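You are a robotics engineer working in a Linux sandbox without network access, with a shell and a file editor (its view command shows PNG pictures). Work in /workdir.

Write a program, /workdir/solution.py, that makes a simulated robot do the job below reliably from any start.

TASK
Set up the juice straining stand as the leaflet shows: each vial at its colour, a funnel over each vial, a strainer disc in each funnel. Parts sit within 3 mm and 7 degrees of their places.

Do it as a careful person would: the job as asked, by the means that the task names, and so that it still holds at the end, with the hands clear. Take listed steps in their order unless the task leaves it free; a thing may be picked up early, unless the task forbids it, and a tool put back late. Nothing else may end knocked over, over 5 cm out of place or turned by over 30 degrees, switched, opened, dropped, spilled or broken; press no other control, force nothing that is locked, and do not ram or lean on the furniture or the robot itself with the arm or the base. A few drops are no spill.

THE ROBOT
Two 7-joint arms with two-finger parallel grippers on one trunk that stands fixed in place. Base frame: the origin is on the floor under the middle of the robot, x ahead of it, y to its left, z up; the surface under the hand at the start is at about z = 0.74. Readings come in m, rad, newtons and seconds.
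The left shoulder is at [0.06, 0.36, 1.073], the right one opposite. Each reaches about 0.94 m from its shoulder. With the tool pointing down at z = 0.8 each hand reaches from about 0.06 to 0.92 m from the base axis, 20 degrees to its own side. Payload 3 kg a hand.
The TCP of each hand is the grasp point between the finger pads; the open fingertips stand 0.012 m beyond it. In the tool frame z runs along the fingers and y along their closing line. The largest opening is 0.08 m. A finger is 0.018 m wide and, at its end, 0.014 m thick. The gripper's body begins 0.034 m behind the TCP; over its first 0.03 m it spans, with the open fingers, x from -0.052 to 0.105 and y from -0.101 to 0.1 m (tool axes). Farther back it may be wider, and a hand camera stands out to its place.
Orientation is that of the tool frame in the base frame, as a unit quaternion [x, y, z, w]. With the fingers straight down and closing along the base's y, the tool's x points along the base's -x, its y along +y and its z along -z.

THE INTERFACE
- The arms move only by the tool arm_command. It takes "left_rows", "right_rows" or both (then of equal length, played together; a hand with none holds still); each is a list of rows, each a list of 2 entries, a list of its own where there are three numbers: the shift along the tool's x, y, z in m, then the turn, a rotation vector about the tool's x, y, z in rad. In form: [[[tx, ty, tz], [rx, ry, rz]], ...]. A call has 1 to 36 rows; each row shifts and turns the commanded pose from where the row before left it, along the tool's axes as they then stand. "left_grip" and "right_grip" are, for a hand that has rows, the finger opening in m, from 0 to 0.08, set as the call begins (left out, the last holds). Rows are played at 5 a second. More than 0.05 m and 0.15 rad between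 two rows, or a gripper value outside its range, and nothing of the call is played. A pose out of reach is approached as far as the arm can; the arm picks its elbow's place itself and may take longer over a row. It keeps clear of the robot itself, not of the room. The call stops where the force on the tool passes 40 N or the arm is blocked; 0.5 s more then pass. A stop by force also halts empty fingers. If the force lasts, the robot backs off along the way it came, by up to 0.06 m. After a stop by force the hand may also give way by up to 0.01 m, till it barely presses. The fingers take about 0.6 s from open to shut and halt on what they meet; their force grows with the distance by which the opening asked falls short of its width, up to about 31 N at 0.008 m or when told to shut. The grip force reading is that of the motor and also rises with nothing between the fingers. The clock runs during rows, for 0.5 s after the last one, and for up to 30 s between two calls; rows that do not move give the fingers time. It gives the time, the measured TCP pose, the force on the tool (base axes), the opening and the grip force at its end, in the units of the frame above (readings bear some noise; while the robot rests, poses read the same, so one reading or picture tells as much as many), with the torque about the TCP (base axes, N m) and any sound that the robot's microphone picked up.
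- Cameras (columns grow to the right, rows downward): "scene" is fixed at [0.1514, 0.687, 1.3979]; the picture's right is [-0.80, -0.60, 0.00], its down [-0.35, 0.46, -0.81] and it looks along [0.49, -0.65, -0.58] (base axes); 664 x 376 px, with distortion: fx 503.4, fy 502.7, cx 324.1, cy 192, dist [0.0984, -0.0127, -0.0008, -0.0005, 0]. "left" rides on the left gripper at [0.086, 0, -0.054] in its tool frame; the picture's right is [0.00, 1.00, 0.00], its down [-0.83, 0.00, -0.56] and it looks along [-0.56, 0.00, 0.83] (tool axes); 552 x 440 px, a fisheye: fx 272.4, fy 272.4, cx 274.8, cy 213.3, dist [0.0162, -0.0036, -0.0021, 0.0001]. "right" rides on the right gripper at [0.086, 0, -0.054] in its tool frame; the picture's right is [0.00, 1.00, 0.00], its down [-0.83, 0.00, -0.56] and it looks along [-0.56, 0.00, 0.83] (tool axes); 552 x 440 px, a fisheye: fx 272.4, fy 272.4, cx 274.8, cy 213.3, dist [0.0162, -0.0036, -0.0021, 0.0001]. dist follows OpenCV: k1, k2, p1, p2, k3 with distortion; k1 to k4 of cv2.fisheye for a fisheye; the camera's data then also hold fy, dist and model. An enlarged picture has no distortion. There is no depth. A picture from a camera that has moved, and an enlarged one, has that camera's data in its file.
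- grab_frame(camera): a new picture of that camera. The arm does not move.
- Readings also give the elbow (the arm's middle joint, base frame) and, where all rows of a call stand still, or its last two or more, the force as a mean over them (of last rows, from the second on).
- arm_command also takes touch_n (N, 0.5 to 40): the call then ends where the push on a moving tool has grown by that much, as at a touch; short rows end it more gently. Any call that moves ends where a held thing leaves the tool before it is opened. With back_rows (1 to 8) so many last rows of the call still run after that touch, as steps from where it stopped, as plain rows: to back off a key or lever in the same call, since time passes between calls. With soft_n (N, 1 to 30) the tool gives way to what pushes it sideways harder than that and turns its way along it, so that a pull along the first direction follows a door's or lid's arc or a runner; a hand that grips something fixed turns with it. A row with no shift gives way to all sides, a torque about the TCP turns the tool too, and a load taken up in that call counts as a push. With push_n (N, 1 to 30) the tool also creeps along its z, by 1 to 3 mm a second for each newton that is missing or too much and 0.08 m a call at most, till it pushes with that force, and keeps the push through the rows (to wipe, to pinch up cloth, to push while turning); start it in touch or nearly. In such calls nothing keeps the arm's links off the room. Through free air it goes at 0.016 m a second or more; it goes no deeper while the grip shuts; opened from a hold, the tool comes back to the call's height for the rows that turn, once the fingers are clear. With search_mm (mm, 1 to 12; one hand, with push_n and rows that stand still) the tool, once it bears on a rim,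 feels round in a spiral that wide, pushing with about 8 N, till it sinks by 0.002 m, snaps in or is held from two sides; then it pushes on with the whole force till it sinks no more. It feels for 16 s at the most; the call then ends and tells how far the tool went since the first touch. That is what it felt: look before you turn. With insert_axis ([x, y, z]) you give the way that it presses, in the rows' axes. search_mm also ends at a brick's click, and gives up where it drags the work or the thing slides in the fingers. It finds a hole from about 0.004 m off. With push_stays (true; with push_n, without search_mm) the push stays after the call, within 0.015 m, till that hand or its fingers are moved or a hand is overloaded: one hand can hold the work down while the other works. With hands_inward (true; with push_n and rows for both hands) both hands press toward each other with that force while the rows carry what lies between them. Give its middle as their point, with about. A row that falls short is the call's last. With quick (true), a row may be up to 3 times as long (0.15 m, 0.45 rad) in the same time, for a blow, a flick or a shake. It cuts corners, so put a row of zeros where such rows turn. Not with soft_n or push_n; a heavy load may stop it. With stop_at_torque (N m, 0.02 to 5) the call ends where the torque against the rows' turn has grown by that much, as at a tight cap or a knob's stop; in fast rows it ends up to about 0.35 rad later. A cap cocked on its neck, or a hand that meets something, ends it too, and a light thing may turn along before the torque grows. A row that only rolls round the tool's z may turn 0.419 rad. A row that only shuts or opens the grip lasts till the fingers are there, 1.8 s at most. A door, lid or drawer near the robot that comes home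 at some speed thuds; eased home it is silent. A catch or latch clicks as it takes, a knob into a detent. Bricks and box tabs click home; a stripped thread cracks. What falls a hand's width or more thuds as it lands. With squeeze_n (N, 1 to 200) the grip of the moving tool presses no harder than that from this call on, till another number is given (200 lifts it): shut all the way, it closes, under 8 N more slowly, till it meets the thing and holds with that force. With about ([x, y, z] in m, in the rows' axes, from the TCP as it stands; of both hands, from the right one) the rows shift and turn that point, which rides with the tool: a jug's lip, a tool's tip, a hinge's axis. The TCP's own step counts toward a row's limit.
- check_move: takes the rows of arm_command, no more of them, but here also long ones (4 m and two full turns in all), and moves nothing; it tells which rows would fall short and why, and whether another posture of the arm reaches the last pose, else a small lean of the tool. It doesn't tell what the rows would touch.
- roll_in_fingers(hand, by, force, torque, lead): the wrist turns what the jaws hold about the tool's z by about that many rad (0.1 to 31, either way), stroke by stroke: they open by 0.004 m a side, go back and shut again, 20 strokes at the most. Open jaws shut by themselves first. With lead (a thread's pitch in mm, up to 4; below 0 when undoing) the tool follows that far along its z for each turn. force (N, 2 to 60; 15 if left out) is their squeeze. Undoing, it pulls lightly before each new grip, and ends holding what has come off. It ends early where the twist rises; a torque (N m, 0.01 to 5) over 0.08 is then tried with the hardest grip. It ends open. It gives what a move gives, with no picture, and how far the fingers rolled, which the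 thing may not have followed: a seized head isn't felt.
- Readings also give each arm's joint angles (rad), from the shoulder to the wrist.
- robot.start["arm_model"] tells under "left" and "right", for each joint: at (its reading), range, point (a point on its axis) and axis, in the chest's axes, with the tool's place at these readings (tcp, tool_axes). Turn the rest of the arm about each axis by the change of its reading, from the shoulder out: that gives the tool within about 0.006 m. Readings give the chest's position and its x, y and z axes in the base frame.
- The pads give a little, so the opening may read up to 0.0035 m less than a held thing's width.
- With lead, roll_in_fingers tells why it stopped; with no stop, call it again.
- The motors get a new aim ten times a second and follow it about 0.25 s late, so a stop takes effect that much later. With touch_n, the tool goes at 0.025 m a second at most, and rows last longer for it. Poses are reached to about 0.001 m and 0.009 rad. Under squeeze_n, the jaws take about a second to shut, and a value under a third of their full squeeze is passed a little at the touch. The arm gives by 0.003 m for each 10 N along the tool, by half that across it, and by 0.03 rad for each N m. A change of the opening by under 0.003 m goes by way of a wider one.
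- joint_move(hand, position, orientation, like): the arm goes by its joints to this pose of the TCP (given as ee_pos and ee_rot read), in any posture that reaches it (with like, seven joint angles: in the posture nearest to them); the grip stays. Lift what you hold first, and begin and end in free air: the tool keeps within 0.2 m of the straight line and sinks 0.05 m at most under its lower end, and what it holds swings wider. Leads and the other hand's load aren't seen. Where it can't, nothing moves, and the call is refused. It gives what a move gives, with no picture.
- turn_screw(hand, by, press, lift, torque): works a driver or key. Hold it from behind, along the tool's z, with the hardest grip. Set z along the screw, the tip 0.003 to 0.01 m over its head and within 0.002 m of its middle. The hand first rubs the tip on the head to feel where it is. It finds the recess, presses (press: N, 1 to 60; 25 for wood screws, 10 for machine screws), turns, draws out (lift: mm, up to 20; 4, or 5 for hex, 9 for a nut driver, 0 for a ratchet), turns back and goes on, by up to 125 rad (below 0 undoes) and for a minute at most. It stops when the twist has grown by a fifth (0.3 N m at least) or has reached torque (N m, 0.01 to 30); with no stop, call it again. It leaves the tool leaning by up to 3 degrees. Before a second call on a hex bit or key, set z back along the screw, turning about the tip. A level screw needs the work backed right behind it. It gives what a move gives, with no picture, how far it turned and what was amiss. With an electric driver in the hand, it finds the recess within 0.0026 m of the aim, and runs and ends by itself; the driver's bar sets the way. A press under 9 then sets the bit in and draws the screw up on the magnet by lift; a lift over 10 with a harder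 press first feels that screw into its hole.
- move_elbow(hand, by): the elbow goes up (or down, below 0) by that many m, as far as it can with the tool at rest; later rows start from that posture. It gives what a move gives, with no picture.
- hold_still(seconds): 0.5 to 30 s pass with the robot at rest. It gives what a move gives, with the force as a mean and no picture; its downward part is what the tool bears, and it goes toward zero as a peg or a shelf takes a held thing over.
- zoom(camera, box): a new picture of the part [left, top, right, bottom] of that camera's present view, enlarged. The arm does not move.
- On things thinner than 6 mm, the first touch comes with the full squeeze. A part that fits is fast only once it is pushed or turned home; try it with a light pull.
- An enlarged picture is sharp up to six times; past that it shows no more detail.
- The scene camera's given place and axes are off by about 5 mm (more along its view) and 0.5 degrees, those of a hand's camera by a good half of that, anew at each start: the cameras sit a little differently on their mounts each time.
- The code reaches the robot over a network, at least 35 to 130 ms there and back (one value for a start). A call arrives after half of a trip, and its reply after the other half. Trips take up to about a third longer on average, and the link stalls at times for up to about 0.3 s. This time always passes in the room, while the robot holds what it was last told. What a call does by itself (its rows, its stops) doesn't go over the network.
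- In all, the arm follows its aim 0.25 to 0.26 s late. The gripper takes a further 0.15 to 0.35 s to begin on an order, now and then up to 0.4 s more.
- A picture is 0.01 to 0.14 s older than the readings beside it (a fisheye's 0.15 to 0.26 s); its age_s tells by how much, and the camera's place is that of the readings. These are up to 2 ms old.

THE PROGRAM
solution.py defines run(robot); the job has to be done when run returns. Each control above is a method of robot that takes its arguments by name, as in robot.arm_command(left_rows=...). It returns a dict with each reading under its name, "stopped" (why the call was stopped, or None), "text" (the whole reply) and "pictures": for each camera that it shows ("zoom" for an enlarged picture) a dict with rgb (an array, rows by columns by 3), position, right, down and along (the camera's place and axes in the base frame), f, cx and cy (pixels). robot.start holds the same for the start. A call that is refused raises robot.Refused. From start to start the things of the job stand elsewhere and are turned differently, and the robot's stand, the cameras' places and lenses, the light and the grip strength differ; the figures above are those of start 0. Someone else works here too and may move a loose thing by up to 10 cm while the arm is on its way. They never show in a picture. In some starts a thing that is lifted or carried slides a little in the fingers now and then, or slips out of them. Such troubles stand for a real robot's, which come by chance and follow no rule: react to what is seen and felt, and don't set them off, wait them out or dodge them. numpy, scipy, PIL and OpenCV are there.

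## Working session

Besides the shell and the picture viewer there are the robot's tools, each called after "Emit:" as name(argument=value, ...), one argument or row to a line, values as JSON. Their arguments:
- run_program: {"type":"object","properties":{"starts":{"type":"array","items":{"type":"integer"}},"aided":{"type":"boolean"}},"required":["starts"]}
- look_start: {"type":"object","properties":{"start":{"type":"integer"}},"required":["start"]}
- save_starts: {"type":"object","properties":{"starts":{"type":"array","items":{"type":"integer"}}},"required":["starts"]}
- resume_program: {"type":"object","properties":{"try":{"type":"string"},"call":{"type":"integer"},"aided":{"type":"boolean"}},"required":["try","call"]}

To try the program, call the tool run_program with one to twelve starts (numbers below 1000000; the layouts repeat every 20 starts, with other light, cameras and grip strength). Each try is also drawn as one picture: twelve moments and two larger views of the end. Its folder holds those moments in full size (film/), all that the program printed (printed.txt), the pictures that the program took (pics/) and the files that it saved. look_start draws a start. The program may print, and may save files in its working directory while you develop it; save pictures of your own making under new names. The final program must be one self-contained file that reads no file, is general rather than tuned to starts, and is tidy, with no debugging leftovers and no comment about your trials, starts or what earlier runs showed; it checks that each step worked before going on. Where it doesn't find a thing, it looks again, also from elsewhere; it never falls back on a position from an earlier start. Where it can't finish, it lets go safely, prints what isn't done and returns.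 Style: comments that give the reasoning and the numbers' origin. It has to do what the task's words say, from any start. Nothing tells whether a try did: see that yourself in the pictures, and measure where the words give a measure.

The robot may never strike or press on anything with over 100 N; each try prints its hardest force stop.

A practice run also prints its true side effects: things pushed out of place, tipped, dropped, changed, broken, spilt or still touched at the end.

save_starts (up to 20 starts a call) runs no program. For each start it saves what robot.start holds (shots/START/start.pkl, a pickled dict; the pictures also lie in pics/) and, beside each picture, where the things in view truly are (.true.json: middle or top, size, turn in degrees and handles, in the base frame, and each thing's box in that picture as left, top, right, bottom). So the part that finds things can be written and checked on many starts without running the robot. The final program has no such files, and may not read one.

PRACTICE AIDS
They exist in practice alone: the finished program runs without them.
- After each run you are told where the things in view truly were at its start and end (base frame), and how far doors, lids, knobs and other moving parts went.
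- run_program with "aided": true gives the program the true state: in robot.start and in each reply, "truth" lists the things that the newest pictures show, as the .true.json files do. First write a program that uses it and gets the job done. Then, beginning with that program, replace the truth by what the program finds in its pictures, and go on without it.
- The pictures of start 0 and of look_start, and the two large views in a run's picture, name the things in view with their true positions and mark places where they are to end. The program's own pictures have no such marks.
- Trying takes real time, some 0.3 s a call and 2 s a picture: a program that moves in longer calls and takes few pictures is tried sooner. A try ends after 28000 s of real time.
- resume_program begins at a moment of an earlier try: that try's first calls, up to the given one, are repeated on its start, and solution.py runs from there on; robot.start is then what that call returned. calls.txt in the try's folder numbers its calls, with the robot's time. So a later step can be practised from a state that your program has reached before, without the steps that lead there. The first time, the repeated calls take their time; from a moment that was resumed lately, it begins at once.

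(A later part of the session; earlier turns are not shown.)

```bash
cd /workdir; cat src/e_plan.py
```

```text
# ---------------------------------------------------------------------------------------------
# Planning

FINGER_GAP = 0.006  # between each open finger and the part: twice the arm's and the camera's error
TIGHT, ROOMY = 0.003, 0.012  # the least distance to other things at a grip, and on the way
SAG = 0.008  # more room under a carried part, which may slide down in the fingers
HOVER = ROOMY + SAG + 0.001  # from so far above the rim of its seat a part is aimed
LOOKOUT = TABLE + 0.21  # at this height the hand passes over all parts
LYING = np.radians(12)  # a part that leans less is straightened by the closing pads
TILTS = (0, 10, -10, 20, -20, 30, -30, 38, -38, 45, -45, 52, -52, 60, -60)


class Room:
    """Tells how far a hand, an arm or a carried part stays from all the rest.

    A plan under way has to survive new measurements, so then it is lenient: it adds 2 mm to
    every distance and lets the joints come nearer to their stops.
    """

    def __init__(self, bench, things, lenient=False):
        self.bench, self.things = bench, things
        self.slack, self.margin = (0.002, 0.06) if lenient else (0.0, 0.15)
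        self.clouds, self.wall = [thing.cloud for thing in things], bench.wall
        self.lows = np.array([cloud.min(0) for cloud in self.clouds]) - ROOMY
        self.highs = np.array([cloud.max(0) for cloud in self.clouds]) + ROOMY

    def gap(self, solid, at, floor=TABLE + 0.001):
        """The distance to the nearest thing, or ROOMY if that is more; 0 if under the floor."""
        corners = apply(at, solid.corners)
        low, high = corners.min(0), corners.max(0)
        if low[2] + self.slack < floor:
            return 0.0
        gap = low[1] - self.wall - 0.008
        for i in np.flatnonzero(((self.lows < high) & (self.highs > low)).all(1)):
            local = into(at, self.clouds[i])
            local = local[(np.abs(local - solid.ball) < solid.extent + ROOMY).all(1)]
            if len(local):
                gap = min(gap, solid.distance(local).min())
                if isinstance(self.things[i].shape, Plate):  # its points lie further apart
                    gap = min(gap, self.things[i].distance(corners).min())
            if gap < -0.002:
                break
        return min(ROOMY, gap + self.slack)

    def cost(self, hand, tool):
        """Small for a roomy pose with the fingers straight down; endless if it is too tight."""
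        tilt = np.degrees(np.arccos(np.clip(-tool[2, 2], -1, 1)))
        gap = self.gap(hand, tool) if tilt < STEEPEST else 0
        if gap <= TIGHT:
            return np.inf
        return 3 * ((ROOMY - gap) / (ROOMY - TIGHT)) ** 2 + (tilt / 45) ** 2

    def admits(self, arm, joints, path):
        """The joint angles at the end of the path if the arm can follow it freely, else None."""
        foreseen = arm.foresee(joints, path, self.margin)
        if foreseen:
            joints, limbs = foreseen
            gap = min(limbs[..., 1].min() - self.wall - ROOMY, limbs[..., 2].min() - TABLE,
                      *(thing.distance(limbs).min() for thing in self.things))
            elbow_gaps = limbs[:, 0, 1] - self.wall
            if (gap + 4 * self.slack > arm.LIMB_RADIUS
                    and elbow_gaps.min() + 4 * self.slack > min(arm.ELBOW_RADIUS, elbow_gaps[0])):
                return joints
        return None

    def route(self, arm, joints, start, end, hand, load=None, floor=TABLE + ROOMY):
        """A path that rises, crosses as low as is roomy and sinks, with the joints at its end.

        From or to a pose high up it crosses on a slope, as the reach is shorter up there. Far
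        out the hand cannot turn, so then it may have to draw back 0.12 m for that.
        load: a carried part's shape and its pose in the tool frame.
        """
        def roomy(tool):
            return self.gap(hand, tool, floor) >= ROOMY and (
                not load or self.gap(load[0], shifted(tool @ load[1], -SAG * UP), floor) >= ROOMY)

        backs = np.array([0.12 * unit((arm.points[0] - tool[:3, 3]) * [1, 1, 0])
                          * (arm.stretch(tool) > 0.65) for tool in (start, end)])
        least = min(TIGHT, self.gap(hand, start) - 0.001)  # it may start in a tight spot
        for draw_back, long_way in product((False, True)[:1 + backs.any()], (False, True)):
            for rise in (0, 0.015, 0.03, 0.045, 0.06, 0.08, 0.11, 0.15, 0.2):
                height = min(max(start[2, 3], end[2, 3]), LOOKOUT) + rise
                a, b = (at_height(tool, max(height, tool[2, 3])) for tool in (start, end))
                c, d = map(shifted, (a, b), draw_back * backs)
                # A repeated pose is a still row, which keeps the arm from cutting the corner.
                across = glide(a, c) + glide(c, d, long_way=long_way) + glide(d, b)
                if not all(map(roomy, across)):
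                    continue
                up, down = glide(start, a), glide(b, end)
                if (all(self.gap(hand, tool) > least for tool in up)
                        and all(self.gap(hand, tool) > TIGHT for tool in down)):
                    low = [low_way(start, [a] + across, roomy)] if load else []
                    for path in low + [up + across]:
                        if (arrived := self.admits(arm, joints, path + down)) is not None:
                            return path + down, arrived
                break
        return None


def low_way(start, across, roomy):
    """A path from start below this crossing, which begins 0.04 m up and rises only where it must.

    Parts stand within 0.04 m of the table's edge, and one that falls from high up bounces far.
    """
    path, height = [start], start[2, 3] + 0.04
    for tool, ahead in zip(across, across[1:]):
        while height < tool[2, 3] and not all(roomy(at_height(near, height - SAG))
                                              for near in (tool, ahead)):
            height += 0.012
        path += glide(path[-1], at_height(tool, min(height, tool[2, 3])), 0.03)
    return path[1:] + glide(path[-1], across[-1])


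def cheapest(options, count):
    """So many of the options, which are tuples that begin with a cost, if that is finite."""
    return sorted((option for option in options if np.isfinite(option[0])),
                  key=lambda option: option[0])[:count]


def swing_between(a, b):
    """The angle between the closing lines of a tool pose and of one or many others."""
    return abs(np.angle((b[..., 0, 1] + 1j * b[..., 1, 1]) / complex(*a[:2, 1])))


class Hold:
    """A way to hold a part: the tool's pose in the part's frame, and the part's width there."""

    def __init__(self, part, local, width):
        self.part, self.local, self.width = part, local, width
        self.opening = min(OPEN, width + 2 * FINGER_GAP)
        self.stuck = False  # whether the part has failed to go to a spare seat as well

    def fits(self):
        """Whether the open hand goes round the part without touching it."""
        cloud = into(self.local, self.part.shape.cloud)
        return hand_solid(self.opening).distance(cloud).min() > TIGHT

    def least_tilt(self, seat):
        """Of the hand with the part in this seat, in degrees."""
        slant, lean = np.arccos(np.clip([-self.local[2, 2], seat.local[2, 2]], -1, 1))
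        return np.degrees(abs(slant - lean))

    def deliveries(self, room, seat):
        """The tool poses with the part in this seat that are not too tight, with their costs."""
        hand = hand_solid(self.opening)
        tools = [at @ self.local for at in spins(self.part.shape, seat.at)]
        return [(cost, tool) for tool in tools if np.isfinite(cost := room.cost(hand, tool))]

    def carry(self, room, arm, joints, start, seat, deliveries):
        """The path from start to above the seat, by the best delivery that works, or None."""
        hand, load = hand_solid(self.width), (self.part.shape, np.linalg.inv(self.local))
        options = [(cost + 0.2 * swing_between(start, tool) + strain(arm, tool), tool)
                   for cost, tool in deliveries]
        for _, place in cheapest(options, 8):
            hover = shifted(place, (seat.depth + HOVER) * UP)
            routed = room.route(arm, joints, start, hover, hand, load)
            down_and_up = glide(hover, place) + glide(place, at_height(place, LOOKOUT))
            if routed and room.admits(arm, routed[1], down_and_up) is not None:
                return routed[0]
        return None


def strain(arm, tool):
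    """A cost for working with the arm nearly straight (0.72 m) or nearly folded (0.21 m), or so
    far across to the other side that it comes near the trunk."""
    stretch, across = arm.stretch(tool), -arm.side * tool[1, 3]
    if not 0.225 < stretch < 0.716 or across > 0.33:
        return np.inf
    return (max(0, stretch - 0.64, 0.29 - stretch) / 0.05) ** 2 + (max(0, across - 0.15) / 0.1) ** 2


def resemblance(tool, others):
    return sum(distance(tool, other) < 0.02 and angle_between(tool, other) < 0.4
               for other in others)


def holds_of(part):
    """Yields a hold's cost, the least that a pick adds to it, the hold and its picks."""
    shape, lean = part.shape, np.degrees(part.lean)
    if isinstance(shape, Plate):
        groups, lifts = [(0, 0, [frame]) for frame in spins(shape, part.at)], (0, 0.004)
    elif np.sin(part.lean) < np.sin(LYING):  # upright or upside down
        groups, lifts = [(0, 180 * round(lean / 180), spins(shape, part.at))], (0,)
    else:  # only a nearly level closing line gets a finger to each side
        lifts = (0, 0.004, 0.008)
        level = turn(np.arctan2(part.axis[1], part.axis[0]) * UP) @ turn([0, part.lean, 0])
        groups = [(abs(roll) / 12, side, [pose(level @ turn(np.radians(spin + roll) * UP),
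                                               part.at[:3, 3])])
                  for spin, side in ((0, lean), (180, -lean)) for roll in (0, 10, -10, 20, -20)]
    for rank, (spot, width) in enumerate(shape.grips):
        hand = hand_solid(Hold(part, None, width).opening)
        for (cost, side, frames), tilt in product(groups, TILTS):
            rotation = tool_turn(90 if isinstance(shape, Plate) else 0, tilt - side)
            local = pose(rotation, spot - PAD_MIDDLE * rotation[:, 2])
            # Near the table the pads go as far above their place as keeps the hand off it.
            least = max(0, TABLE + 0.0015 - apply(frames[0] @ local, hand.corners)[:, 2].min())
            for lift in [least + extra for extra in lifts if least + extra < 0.0085]:
                picks = [shifted(frame @ local, lift * UP) for frame in frames]
                hold = Hold(part, np.linalg.inv(frames[0]) @ picks[0], width)
                yield cost + 0.25 * rank + lift / 0.004, (tilt / 45) ** 2, hold, picks


class Plan:
    """How one arm takes one part to one seat."""

    LOOK = 0.05  # above the pick, the camera has the part and its neighbours in clear view

    def __init__(self, arm, hold, pick, seat, deliveries, cost):
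        self.arm, self.hold, self.pick, self.seat = arm, hold, pick, seat
        self.deliveries, self.cost = deliveries, cost
        self.approach = self.path = self.draw = self.gap = None

    def works(self, room):
        """Works out the paths and tells whether they are all free."""
        arm, part, hand = self.arm, self.hold.part, hand_solid(self.hold.opening)
        above = withdrawn(self.pick, self.LOOK)
        down = glide(above, self.pick, 0.01)
        self.gap = min(room.gap(hand, tool) for tool in down)
        whole = Room(room.bench, room.things + [part])
        if self.gap <= TIGHT or any(whole.gap(hand, tool) <= TIGHT for tool in down):
            return False
        routed = whole.route(arm, arm.joints, arm.tool, above, hand)
        self.draw = self.way_out(room)
        if not routed or self.draw is None:
            return False
        drawn = shifted(self.pick, self.draw)
        down += glide(self.pick, drawn)
        joints = room.admits(arm, routed[1], down)
        carry = joints is not None and self.hold.carry(room, arm, joints, drawn, self.seat,
                                                       self.deliveries)
        if carry:
            self.approach, self.path = routed[0], routed[0] + down + carry
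        return bool(carry)

    def way_out(self, room):
        """How the part has to be drawn out from under or between things before it can rise."""
        part, hand = self.hold.part, hand_solid(self.hold.width)
        if np.sin(part.lean) < np.sin(LYING):  # it may stand in a hole; only what is above counts
            overhead = np.vstack(room.clouds)
            overhead = overhead[overhead[:, 2] > part.cloud[:, 2].max()]
            covered = any(np.any(part.distance(overhead - rise * UP) < 0)
                          for rise in np.arange(0.01, 0.06, 0.01))
            return None if covered else np.zeros(3)
        near = [thing for thing in room.things if thing.distance(part.cloud).min() < 0.06]

        def gaps(offsets):
            points = np.vstack([part.cloud + offset for offset in offsets])
            return np.array([thing.distance(points).min() for thing in near])

        allowed = np.minimum(gaps([0]), 0.001) - 0.0005  # it may touch what it leans on already
        ways = [turn(np.radians(veer) * UP) @ unit(part.axis * [1, 1, 0])
                for veer in (0, 45, -45, 90, -90, 180)] + [part.axis * np.sign(part.axis[2])]
        for length, way, rise in product((0, 0.006, 0.012, 0.024, 0.036), ways, (0.002, 0.008)):
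            draw = length * way + rise * UP
            if (np.all(gaps(np.linspace(0, 1, 7)[:, None] * draw) > allowed)
                    and np.all(gaps(draw + np.arange(0, 0.05, 0.004)[:, None] * UP) > 0.002)
                    and room.gap(hand, shifted(self.pick, draw)) > TIGHT):
                return draw
        return None


def plans(bench, arms, tasks, failed=(), tries=120, budget=np.inf):
    """Yields workable plans for any of the tasks, which are pairs of part and seat, best first.

    A pick costs more for each of the failed ones that it resembles.
    """
    rooms = {part: Room(bench, bench.without(part)) for part, _ in tasks}
    holds = [(cost + seat.cost + least + (tilt / 45) ** 2, cost + seat.cost, hold, picks, seat)
             for part in rooms for cost, least, hold, picks in holds_of(part)
             for seat in (seat for other, seat in tasks if other is part)
             if (tilt := hold.least_tilt(seat)) < seat.steepest]
    holds = sorted((entry for entry in holds if entry[0] < budget), key=lambda entry: entry[0])
    waiting, known = [], {}
    for i, (_, cost, hold, picks, seat) in enumerate(holds):
        room, hand = rooms[hold.part], hand_solid(hold.opening)
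        if hold not in known:
            known[hold] = [(extra + 2 * resemblance(pick, failed), pick) for pick in picks
                           if np.isfinite(extra := room.cost(hand, pick))]
        picks = known[hold] if known[hold] and hold.fits() else []
        key = seat, hold.local.round(4).tobytes()
        if picks and key not in known:
            known[key] = hold.deliveries(room, seat)
        if picks and known[key]:
            tools = np.array([tool for _, tool in known[key]])
            for arm in arms:
                there = np.array([extra + strain(arm, tool) for extra, tool in known[key]])
                for extra, pick in picks:
                    travel = 0.1 * swing_between(pick, arm.tool) + 0.8 * distance(arm.tool, pick)
                    total = (cost + extra + strain(arm, pick) + travel
                             + min(there + 0.2 * swing_between(pick, tools)))
                    if np.isfinite(total):
                        waiting.append(Plan(arm, hold, pick, seat, known[key], total))
        # A plan is tried once no hold that is still to come can give a better one.
        bound = holds[i + 1][0] if i + 1 < len(holds) else np.inf
        waiting.sort(key=lambda plan: -plan.cost)
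        while waiting and waiting[-1].cost <= bound and tries:
            plan, tries = waiting.pop(), tries - 1
            if plan.works(rooms[plan.hold.part]):
                yield plan
        if not tries:
            return


def can_be_picked(room, arms, part):
    """A quick test, which leaves out the ways there and back."""
    return any(np.isfinite(min(strain(arm, pick) for arm in arms))
               and room.gap(hand_solid(hold.opening), pick) > TIGHT and hold.fits()
               for _, _, hold, picks in holds_of(part) for pick in picks)


def stepping_stones(bench, arms, part, lying):
    """Yields spare seats from which the part can go on: to its place or, if it lies, upright."""
    others = [other for other in bench.parts if other is not part]
    for seat in bench.spare_seats(part, lying):
        ghost = copy(part)
        ghost.at = seat.outcome(seat.at)
        if distance(ghost.at, part.at) < 0.02 and ghost.axis @ part.axis > 0.95 and lying:
            continue  # this is how it lies now
        later = bench.as_built_up_to(ghost, others)
        tasks = later.tasks([ghost])
        for spare in later.spare_seats(ghost)[:6 if part.shape is DISC else 3] if lying else ():
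            spare.cost = 2.0  # one more move
            tasks.append((ghost, spare))
        if onward := next(plans(later, arms, tasks, tries=8, budget=6), None):
            seat.cost = onward.cost
            yield seat


def hindrance(room, arms, part):
    """How far the part's good grips are out of easy reach, plus 0.02 m if the hand lacks room."""
    picks = [(max(0, min(abs(arm.stretch(pick) - 0.47) for arm in arms) - 0.215), hold, pick)
             for cost, _, hold, picks in holds_of(part) if cost < 1.2 and hold.fits()
             for pick in picks]
    least = min((excess for excess, _, _ in picks), default=0) + 0.02
    for excess, hold, pick in picks:
        if excess < least and room.gap(hand_solid(hold.opening), pick) > 2 * TIGHT:
            least = excess
    return least


def push_lengths(room, arms, part, way):
    """Useful lengths of a push this way, each with the hindrance that is left after it.

    The part may stop short, so what is left 0.02 m earlier counts half. A round part turns and
    rolls, so only a cylinder is pushed far, along its axis; a push that promises nothing may help.
    """
    (low, high), cloud = room.bench.area, part.cloud
    low, high = np.minimum(low + 0.03, cloud.min(0)[:2]), np.maximum(high - 0.03, cloud.max(0)[:2])
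    allowed = [min(thing.distance(cloud).min(), 0) - 0.002 for thing in room.things]
    left, lengths = [hindrance(room, arms, part)] * 2, []
    to_beat = left[0] - 0.002
    straight = part.shape is BAR or part.shape in (VIAL, PILLAR) and abs(way @ part.axis) > 0.95
    for length in np.arange(1, 26 if straight else 9) / 100:
        moved = cloud + length * way
        if (np.any(moved[:, :2] < low - 0.001) or np.any(moved[:, :2] > high + 0.001) or any(
                thing.distance(moved).min() < gap for thing, gap in zip(room.things, allowed))):
            break
        left.append(hindrance(room, arms, Thing(part.shape, shifted(part.at, length * way))))
        remains = (left[-1] + left[-3]) / 2
        if remains < to_beat or length == 0.03 and part.shape is not BAR:
            lengths.append((length, remains))
            to_beat = min(to_beat, remains - 0.002)
        if length >= 0.03 and not remains:
            break
    return lengths


def push_starts(part, heading):
    """Yields a cost and a pose of the closed hand, 5 mm behind the part and low on it."""
    hand, cloud, (way, across, _) = hand_solid(0), part.cloud, turn(heading * UP).T
    middle = (cloud.min(0) + cloud.max(0)) / 2
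    for veer, tilt, rise, aside in product(range(0, 360, 15), (0, 12, -12, 22, -22, 35, 50),
                                           (0, 0.007, 0.014, 0.021), (0, -0.01, 0.01)):
        tool = pose(tool_turn(np.degrees(heading) + veer, tilt))
        height = cloud[:, 2].min() + 0.003 + rise - apply(tool, hand.corners)[:, 2].min()
        tool[:3, 3] = *(middle + aside * across - 0.008 * tool[:3, 2])[:2], height
        if height + 0.012 * tool[2, 2] < middle[2] + 0.003:  # or the tips would ride over it
            back = 0.25
            while back > 0 and (gap := hand.distance(into(tool, cloud + back * way)).min()) > 0.005:
                back -= gap - 0.004
            if back > 0:  # a flat side of the fingers pushes straightest
                cost = 100 * (rise + abs(aside)) + 3 * np.sin(np.radians(2 * veer)) ** 2
                yield cost, shifted(tool, -back * way)


def pushes(bench, arms, part, failed):
    """Yields ways to push a part to where it is easier to pick up: arm, approach, start and end.

    It goes straight only if pushed at its middle, along or across its length; the rest cost more.
    """
    room, whole, hand = Room(bench, bench.without(part)), Room(bench, bench.things), hand_solid(0)
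    along, options = np.angle(complex(*part.at[:2, 1 if isinstance(part.shape, Plate) else 2])), []
    for hour in range(12):
        heading = along + hour * np.pi / 6
        way = turn(heading * UP)[:, 0]
        lengths, starts = push_lengths(room, arms, part, way), []
        for cost, start in push_starts(part, heading) if lengths else ():
            cost += room.cost(hand, start) + 3 * resemblance(start, failed) + 2 * (hour % 3 > 0)
            starts += [(cost + strain(arm, start) / 2 + distance(arm.tool, start), arm, start)
                       for arm in arms]
        for (cost, arm, start), (length, left) in product(cheapest(starts, 40), lengths):
            end = shifted(start, (length + 0.005) * way)
            cost += (room.cost(hand, end) + strain(arm, end)) / 2 + 10 * length + 250 * left
            options.append((cost, arm, start, end))
    for _, arm, start, end in cheapest(options, 200):
        above = shifted(start, Plan.LOOK * UP)
        down = glide(above, start, 0.01)
        stroke = glide(start, end, 0.01) + glide(end, shifted(end, Plan.LOOK * UP), 0.01)
        if (all(whole.gap(hand, tool) > TIGHT for tool in down)
                and all(room.gap(hand, tool) > TIGHT for tool in stroke)):
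            routed = whole.route(arm, arm.joints, arm.tool, above, hand)
            if routed and room.admits(arm, routed[1], down + stroke) is not None:
                yield arm, routed[0], start, end
```

```bash
cd /workdir; cat src/a_shapes.py | sed -n 1,345p; cat devlib.py
```

```text
"""Sets up the juice straining stand in the leaflet's order: vials, pillars, bar, funnels, discs.

The hand cameras find every thing by fitting its known outline to the edges in their pictures.
Each part is then looked at from close by, picked up, measured again in the fingers, lowered
into its seat by touch and checked there. Lengths are in m, angles in rad unless said otherwise.
"""
from copy import copy
from functools import lru_cache
from itertools import islice, product

import cv2
import numpy as np
from scipy.linalg import block_diag
from scipy.ndimage import gaussian_filter
from scipy.spatial.transform import Rotation

UP = np.array([0.0, 0.0, 1.0])
DOWNWARD = np.diag([-1.0, 1.0, -1.0])  # the tool with its fingers straight down
TABLE = 0.74


def turn(vector):
    return Rotation.from_rotvec(vector).as_matrix()


def turn_between(a, b):
    """The rotation vector of the shortest turn that takes direction a to direction b."""
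    cross = np.cross(a, b)
    sine = np.linalg.norm(cross)
    if sine < 1e-9:
        return np.zeros(3) if a @ b > 0 else np.pi * unit(np.cross(a, [0.6, 0.8, 0.0]))
    return cross / sine * np.arctan2(sine, a @ b)


def unit(v):
    return v / np.maximum(np.linalg.norm(v, axis=-1, keepdims=True), 1e-12)


def pose(rotation=np.eye(3), position=(0, 0, 0)):
    matrix = np.eye(4)
    matrix[:3, :3], matrix[:3, 3] = rotation, position
    return matrix


def shifted(matrix, offset):
    return pose(matrix[:3, :3], matrix[:3, 3] + offset)


def at_height(matrix, z):
    return pose(matrix[:3, :3], (*matrix[:2, 3], z))


def apply(matrix, points):
    return points @ matrix[:3, :3].T + matrix[:3, 3]


def into(matrix, points):
    return (points - matrix[:3, 3]) @ matrix[:3, :3]


def distance(a, b):
    return np.linalg.norm(a[:3, 3] - b[:3, 3])


def angle_between(a, b):
    return np.arccos(np.clip((np.sum(a[:3, :3] * b[:3, :3]) - 1) / 2, -1, 1))


def tool_turn(yaw, tilt):
    """Tool orientation, from degrees. A positive tilt lifts the camera's side of the hand."""
    return turn(np.radians(yaw) * UP) @ DOWNWARD @ turn([0, np.radians(tilt), 0])


# ---------------------------------------------------------------------------------------------
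# Shapes. An outline is an array of rows [point, tangent].

def circle(centre, radius, step):
    count = max(8, round(2 * np.pi * radius / step))
    angle = (np.arange(count) + 0.5) * 2 * np.pi / count
    cos, sin, zero = np.cos(angle), np.sin(angle), np.zeros(count)
    return np.hstack([np.c_[cos, sin, zero] * radius + centre, np.c_[-sin, cos, zero]])


def line(a, b, step):
    a, b = np.array(a, float), np.array(b, float)
    count = max(1, round(np.linalg.norm(b - a) / step))
    share = (np.arange(count)[:, None] + 0.5) / count
    return np.hstack([a + share * (b - a), np.tile(unit(b - a), (count, 1))])


def rectangle(low, high, z, step):
    corners = [(low[0], low[1], z), (high[0], low[1], z), (high[0], high[1], z),
               (low[0], high[1], z)]
    return np.vstack([line(corners[i - 1], corners[i], step) for i in range(4)])


class Solid:
    """A union of boxes (low corner, high corner) and of cylinders (radius, from, to) about z."""

    def __init__(self, boxes=(), cylinders=()):
        self.boxes = [(np.array(low, float), np.array(high, float)) for low, high in boxes]
        self.cylinders = list(cylinders)
        boxes = [*boxes, *(((-r, -r, low), (r, r, high)) for r, low, high in cylinders)]
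        self.corners = np.array([corner for box in boxes for corner in product(*zip(*box))])
        low, high = np.transpose(boxes, (1, 2, 0))[..., None]
        self.centres, self.halves = (low + high) / 2, (high - low) / 2
        self.ball = (self.corners.min(0) + self.corners.max(0)) / 2  # a sphere round it all
        self.ball_radius = np.linalg.norm(self.corners - self.ball, axis=1).max()
        self.extent = self.corners.max(0) - self.ball

    def distance(self, points):
        """Signed distance of points in the solid's own frame."""
        flat = points.reshape(-1, 3).T
        x, y, z = (np.abs(flat[i] - self.centres[i]) - self.halves[i] for i in range(3))
        if self.cylinders:
            first = len(self.boxes)
            x[first:], y[first:] = np.hypot(flat[0], flat[1]) - self.halves[0, first:], -np.inf
        outside = np.sqrt(np.maximum(x, 0) ** 2 + np.maximum(y, 0) ** 2 + np.maximum(z, 0) ** 2)
        inside = np.minimum(np.maximum(np.maximum(x, y), z), 0)
        return (outside + inside).min(0).reshape(points.shape[:-1])

    def hides(self, points, eye, grow):
        """Which points the solid, grown by so much, hides from the eye (all in its own frame)."""
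        hidden = np.zeros(len(points), bool)
        aside = np.linalg.norm(np.cross(unit(eye - points), self.ball - eye), axis=1)
        near = aside < self.ball_radius + 2 * abs(grow)
        if near.any():
            hidden[near] = self.blocks(points[near], eye - points[near], grow)
        return hidden

    def blocks(self, points, ray, grow):
        ray = np.where(np.abs(ray) < 1e-9, 1e-9, ray)
        hidden = np.zeros(len(points), bool)
        for low, high in self.boxes:
            a, b = (low - grow - points) / ray, (high + grow - points) / ray
            enter, leave = np.minimum(a, b).max(1), np.maximum(a, b).min(1)
            hidden |= np.maximum(enter, 0) < np.minimum(leave, 1)
        if self.cylinders:
            square = (ray[:, :2] ** 2).sum(1)
            nearest = -(points[:, :2] * ray[:, :2]).sum(1) / square
            miss = ((points[:, :2] + nearest[:, None] * ray[:, :2]) ** 2).sum(1)
        for radius, bottom, top in self.cylinders:
            half = np.sqrt(np.maximum((radius + grow) ** 2 - miss, 0) / square)
            a = (bottom - grow - points[:, 2]) / ray[:, 2]
            b = (top + grow - points[:, 2]) / ray[:, 2]
            enter = np.maximum(np.minimum(a, b), nearest - half)
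            leave = np.minimum(np.maximum(a, b), nearest + half)
            hidden |= np.maximum(enter, 0) < np.minimum(leave, 1)
        return hidden

    def surface(self, step):
        """Points all over the surface, no further apart than step."""
        def span(a, b):
            return np.linspace(a, b, int(np.ceil((b - a) / step)) + 1)

        points = []
        for low, high in self.boxes:
            grid = np.stack(np.meshgrid(*map(span, low, high)), -1).reshape(-1, 3)
            points.append(grid[(np.isclose(grid, low) | np.isclose(grid, high)).any(1)])
        for radius, bottom, top in self.cylinders:
            points += [circle(z * UP, radius, step)[:, :3] for z in span(bottom, top)]
        return np.vstack(points)


class Round(Solid):
    """A turned part. Its frame stands at its foot, with z along its axis.

    grips: heights for the middle of the pads, best first. leans: degrees from upright in which
    it lies by itself. bore: inner radius of an open top.
    """

    def __init__(self, name, cylinders, grips, leans, bore=0.0):
        super().__init__(cylinders=cylinders)
        self.name, self.leans, self.height = name, leans, cylinders[-1][2]
        self.grips = [(height * UP, 2 * radius) for height in grips
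                      for radius, bottom, top in cylinders if bottom < height <= top]
        self.middle = self.height / 2 * UP
        self.cloud = self.surface(0.005)
        self.rings = [circle(z * UP, r, 0.0025) for r, low, high in cylinders for z in (low, high)]
        if bore:
            self.rings.append(circle(self.height * UP, bore, 0.004))
        # 40 rows of the outline as seen from 0.3 m off, every 5 degrees from the axis.
        outlines = [self.outline(self.middle + turn([0, angle, 0]) @ (0.3 * UP))
                    for angle in np.radians(np.arange(0, 181, 5))]
        self.sketches = np.array([rows[np.arange(40) * len(rows) // 40] for rows in outlines])

    def outline(self, eye):
        rows = list(self.rings)
        reach, bearing = np.hypot(eye[0], eye[1]), np.arctan2(eye[1], eye[0])
        for radius, bottom, top in self.cylinders:
            if reach > 1.5 * radius:  # the flanks are where the lines of sight graze
                for side in (-1, 1):
                    angle = bearing + side * np.arccos(radius / reach)
                    x, y = radius * np.cos(angle), radius * np.sin(angle)
                    rows.append(line((x, y, bottom), (x, y, top), 0.0025))
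        rows = np.vstack(rows)
        return rows[~self.hides(rows[:, :3], eye, -0.0003)]

    def sketch(self, middles, axes, eye):
        """The points and tangents of rough outlines, for many poses at once."""
        sight = unit(eye - middles)
        cosine = (sight * axes).sum(1, keepdims=True)
        across = unit(sight - cosine * axes)
        frames = np.stack([across, np.cross(axes, across), axes], 1)
        rows = self.sketches[np.rint(np.degrees(np.arccos(cosine[:, 0])) / 5).astype(int)]
        return middles[:, None] + (rows[..., :3] - self.middle) @ frames, rows[..., 3:] @ frames


class Plate(Solid):
    """A flat thing. Its frame lies in its top face, with y along its length."""

    def __init__(self, name, low, high, thickness, marks, depth=None):
        super().__init__(boxes=[((*low, -(depth or thickness)), (*high, 0))])
        self.name, self.thickness, self.leans = name, thickness, ()
        # Held across its width near the middle, with the fingertips just above its underside.
        self.grips = [(np.array([0, y, 0.0105 - thickness]), high[0] - low[0])
                      for y in (0, 0.015, -0.015, 0.03, -0.03)]
        self.middle = np.zeros(3)
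        self.cloud = self.surface(0.008)
        self.face = np.vstack([rectangle(low, high, 0, 0.008)] + marks)
        self.rows = np.vstack([self.face, rectangle(low, high, -thickness, 0.016)])

    def outline(self, eye):
        return self.rows[~self.hides(self.rows[:, :3], eye, -0.0003)]


# All sizes were measured in enlarged pictures of the things, to about 0.2 mm.
VIAL = Round('vial', [(0.014, 0, 0.062)], (0.050, 0.056, 0.060, 0.036, 0.021, 0.006), (90,),
             bore=0.012)
PILLAR = Round('pillar', [(0.011, 0, 0.076), (0.0044, 0.076, 0.092)],
               (0.065, 0.071, 0.052, 0.037, 0.022, 0.007), (90,))
FUNNEL = Round('funnel', [(0.0038, 0, 0.012), (0.0098, 0.0173, 0.028), (0.021, 0.028, 0.056)],
               (0.045, 0.050, 0.038, 0.032), (58, 90), bore=0.0185)
DISC = Round('disc', [(0.017, 0, 0.003), (0.0034, 0.003, 0.029), (0.0064, 0.031, 0.045)],
             (0.039, 0.042, 0.032, 0.001), (104,))

VIAL_HOLES = 0.056 * np.arange(2, -3, -1)  # along the base and the bar, from the robot's left
PILLAR_HOLES = (0.158, -0.158)
HOLE_DEPTH = 0.013  # of all holes in the base
SHOULDER = 0.076  # the height on a pillar at which the bar rests
CUP = 0.028  # the height on a funnel at which it rests on the bar
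CUP_FLOOR = 0.0318  # the height in a funnel at which a disc rests
LABEL_X = -0.0305  # the coloured labels are 17 x 36 mm and lie in front of their holes

BASE = Plate('base', (-0.044, -0.18), (0.036, 0.18), 0.021,
             [circle((0, y, 0), 0.0146, 0.004) for y in VIAL_HOLES]
             + [circle((0, y, 0), 0.0114, 0.004) for y in PILLAR_HOLES]
             + [rectangle((LABEL_X - 0.0085, y - 0.018), (LABEL_X + 0.0085, y + 0.018), 0, 0.008)
                for y in VIAL_HOLES])
LETTERS = Solid([((LABEL_X - 0.005, y - 0.004, 0), (LABEL_X + 0.005, y + 0.004, 0))
                 for y in VIAL_HOLES])
BAR = Plate('bar', (-0.022, -0.174), (0.022, 0.174), 0.012,
            [circle((0, y, 0), 0.0107, 0.003) for y in VIAL_HOLES]
            + [circle((0, y, 0), 0.0048, 0.003) for y in PILLAR_HOLES])
RACK_HOLES = [(0, -0.056, 0), (0, 0, 0), (0, 0.056, 0), (0.06, -0.028, 0), (0.06, 0.028, 0)]
RACK_TOP = 0.038
RACK = Plate('rack', (-0.029, -0.086), (0.089, 0.086), 0.008,
             [circle(hole, 0.0115, 0.005) for hole in RACK_HOLES], depth=RACK_TOP)
# The leaflet is an A3 board with a printed grid. Its x runs up the board from the lower edge.
LEAFLET = Plate('leaflet', (0, -0.213), (0.305, 0.213), 0.004,
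                [line((0.01, y, 0), (0.276, y, 0), 0.016) for y in (-0.102, 0, 0.102)]
                + [line((0.143, -0.2, 0), (0.143, 0.2, 0), 0.016)])
LEAFLET_LEAN = turn([0, -np.radians(60), 0])


def spins(shape, at):
    """The poses in which the shape looks the same as at this one."""
    step = 15 if isinstance(shape, Round) else 180
    return [at @ pose(turn(angle * UP)) for angle in np.radians(np.arange(0, 360, step))]


@lru_cache(maxsize=64)
def hand_solid(opening, whole=True):
    """The gripper in the tool frame: the data sheet's extents, filled in from side views.

    If not whole, it is only what the hand's own camera can have in its picture.
    """
    boxes = [((-0.025, -0.102, -0.100), (0.025, 0.102, -0.034))]  # body
    if whole:
        boxes += [((-0.054, -0.018, -0.080), (-0.025, 0.018, -0.038)),  # box on the body
                  ((0.070, -0.020, -0.083), (0.108, 0.020, -0.038)),  # camera
                  ((0.025, -0.009, -0.098), (0.075, 0.009, -0.060)),  # camera stalk
                  ((-0.060, -0.110, -0.160), (0.060, 0.110, -0.100))]  # flange, handle and cable
    for inner, outer, top, tip, half in ((0, 0.0145, -0.0065, 0.012, 0.009),  # pad
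                                         (0.009, 0.021, -0.015, -0.0065, 0.010),
                                         (0.012, 0.027, -0.034, -0.015, 0.0105)):
        near, far = opening / 2 + inner, opening / 2 + outer
        boxes += [((-half, near, top), (half, far, tip)), ((-half, -far, top), (half, -near, tip))]
    return Solid(boxes)


PAD_MIDDLE = 0.003  # beyond the TCP


class Thing:
    """A shape at a pose. A vial also has a hue, and a part in its place a thing that bears it."""

    def __init__(self, shape, at=None):
        self.shape, self.at = shape, at
        self.hue = self.bearer = None
        self.vetted = False  # whether it is known to stay within reach as the stand grows

    def put(self, rotation, middle):
        self.at = pose(rotation, middle - rotation @ self.shape.middle)
        return self

    @property
    def axis(self):
        return self.at[:3, 2]

    @property
    def middle(self):
        return apply(self.at, self.shape.middle)

    @property
    def cloud(self):
        return apply(self.at, self.shape.cloud)

    @property
    def lean(self):
        return np.arccos(np.clip(self.axis[2], -1, 1))

    def distance(self, points):
        return self.shape.distance(into(self.at, points))

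    def can_rest(self, others, slack):
        """Whether it touches the table or one of the others, and is mostly outside them."""
        cloud = self.cloud
        height = cloud[:, 2].min() - TABLE
        gaps = np.min([np.ones(len(cloud))] + [other.distance(cloud) for other in others], 0)
        return height > -slack and min(height, gaps.min()) < slack and np.mean(gaps < -slack) < 0.25

    def settle(self):
        """A part found within 4 mm of the table rests on it; if nearly upright, then upright."""
        if self.cloud[:, 2].min() < TABLE + 0.004:
            if self.lean < np.radians(2 if self.shape is BAR else 5):
                self.put(turn(turn_between(self.axis, UP)) @ self.at[:3, :3], self.middle)
            self.at = shifted(self.at, (TABLE - self.cloud[:, 2].min()) * UP)

    def hides(self, points, eye, grow):
        return self.shape.hides(into(self.at, points), into(self.at, eye), grow)

    def outline(self, eye):
        rows = self.shape.outline(into(self.at, eye))
        return apply(self.at, rows[:, :3]), rows[:, 3:] @ self.at[:3, :3].T
import pickle,glob,time,sys,os
from solution import *
from truth import truth
from montage import montage
np.set_printoptions(precision=3,suppress=True,linewidth=200)
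def survey_log(s):
    f=sorted(glob.glob(f'/workdir/runs/*_start{s}/log.pkl'),key=lambda f:(os.path.getsize(f)>2e7,f))[0]
    log=pickle.load(open(f,'rb')); m={'left':Mount(),'right':Mount()}
    return [View(p,m[h],0.08) for h,p in log],m
def draw(v,things,k=2):
    im=cv2.resize(np.clip(v.rgb[...,::-1]*(150/np.percentile(v.rgb,80)),0,255).astype(np.uint8),None,fx=k,fy=k,interpolation=cv2.INTER_CUBIC)
    for t in things:
        p,_,_=v.visible_outline(t,things)
        c={'vial':(0,255,0),'pillar':(255,255,0),'funnel':(0,0,255),'disc':(255,0,255)}.get(t.shape.name,(0,255,255))
        for x,y in (v.project(p)+.5)*k-.5: cv2.circle(im,(int(round(x)),int(round(y))),0 if k<3 else 1,c,-1)
    return im
NAME={'pillar':'pillar','bridge bar':'bar','filter funnel':'funnel','strainer disc':'disc'}
def true_things(s):
    return [(NAME.get(t['name'],'vial'),np.array(t['centre']),t) for t in truth(s%20)]
SH={x.name:x for x in (BASE,RACK,LEAFLET,BAR,VIAL,PILLAR,FUNNEL,DISC)}
def load_bench(s):
    L,hues,m=pickle.load(open(f'/workdir/benches/bench{s%20}.pkl','rb')); B=Bench(); B.label_hues=hues
    for n,at,hue in L:
        t=Thing(SH[n],at); t.hue=hue
        if n in('base','rack','leaflet'): setattr(B,n,t)
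        else: B.parts.append(t)
    B.origin=B.base.middle
    return B,m
def crop(v,things,P,half=.05,size=240):
    c=v.project(np.array(P,float)); h=int(v.focus*half/np.linalg.norm(P-v.eye)); k=max(1,round(size/2/h))
    im=draw(v,things,k); im=cv2.copyMakeBorder(im,h*k,h*k,h*k,h*k,0); x,y=(np.clip(c,0,[551,439])*k).astype(int)
    return cv2.resize(im[y:y+2*h*k,x:x+2*h*k],(size,size),interpolation=cv2.INTER_AREA)
def run_log(d):
    """views of a full run (new format), with the entries"""
    log=pickle.load(open(f'/workdir/runs/{d}/log.pkl','rb')); V=[]
    for i,e in enumerate(log):
        m=Mount(); m.error=e['mount']
        v=View(e['pic'],m,e['opening']); v.n=i; v.e=e; V.append(v)
    return V
def things_of(e):
    T=[]
    for n,at,hue,placed in e['things']:
        t=Thing(SH[n],at); t.hue=hue; t.placed=placed; T.append(t)
    return T
def raw_log(d):
    f=open(f'/workdir/runs/{d}/log.pkl','rb'); L=[]
    try:
        while 1: L.append(pickle.load(f))
    except Exception: pass
    if isinstance(L[0],list): return L[0]
    m={e['cam']:e['mount'] for e in L}
    for e in L: e['mount']=m[e['cam']]
    return L
def _note(B,p): B.parts.remove(p); B.take_in(p)
Bench.note_seat=_note
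View.rgb=property(lambda v:v.smooth)
def bench_of(e):
    B=Bench(); B.label_hues=e['hues']
    for t in things_of(e):
        if t.shape.name in('base','rack','leaflet'): setattr(B,t.shape.name,t)
        else: B.parts.append(t)
    B.origin=B.base.middle
    for sh in STEPS:
        for p in B.of(sh):
            if p.placed: B.note_seat(p)
    return B
def arms_of(e,s):
    class R: start=pickle.load(open(f'/workdir/shots/{s%20}/start.pkl','rb'))
    A=[]
    for n,T,q in e['arms']:
        a=Arm(R,n); a.tool,a.joints=T,q; A.append(a)
    return A
def yt(T): return f'{np.degrees(np.arctan2(-T[0,1],T[1,1])):.0f}/{np.degrees(np.arctan2(T[2,0],-T[2,2])):.0f}'
def th(t): return f'{t.shape.name} {t.middle.round(3)} lean {np.degrees(t.lean):.0f} hd {np.degrees(np.arctan2(t.axis[1],t.axis[0])):.0f}'
def view_of(e):
    m=Mount(); m.error=e['mount']; return View(e['pic'],m,e['opening'])
def topdown(B,extra=(),k=1500,c=None,half=.3):
    c=B.base.middle if c is None else c; n=int(2*half*k); im=np.full((n,n,3),255,np.uint8)
    for t in list(B.things)+list(extra):
        P=t.cloud if hasattr(t,'cloud') else t; col={'vial':(0,160,0),'pillar':(160,160,0),'funnel':(0,0,255),'disc':(255,0,255)}.get(t.shape.name if hasattr(t,'cloud') else '',(120,120,120) if hasattr(t,'cloud') else (255,0,0))
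        for x,y,z in P: cv2.circle(im,(int((half-(y-c[1]))*k),int((half-(x-c[0]))*k)),1,col,-1)
    return im
```

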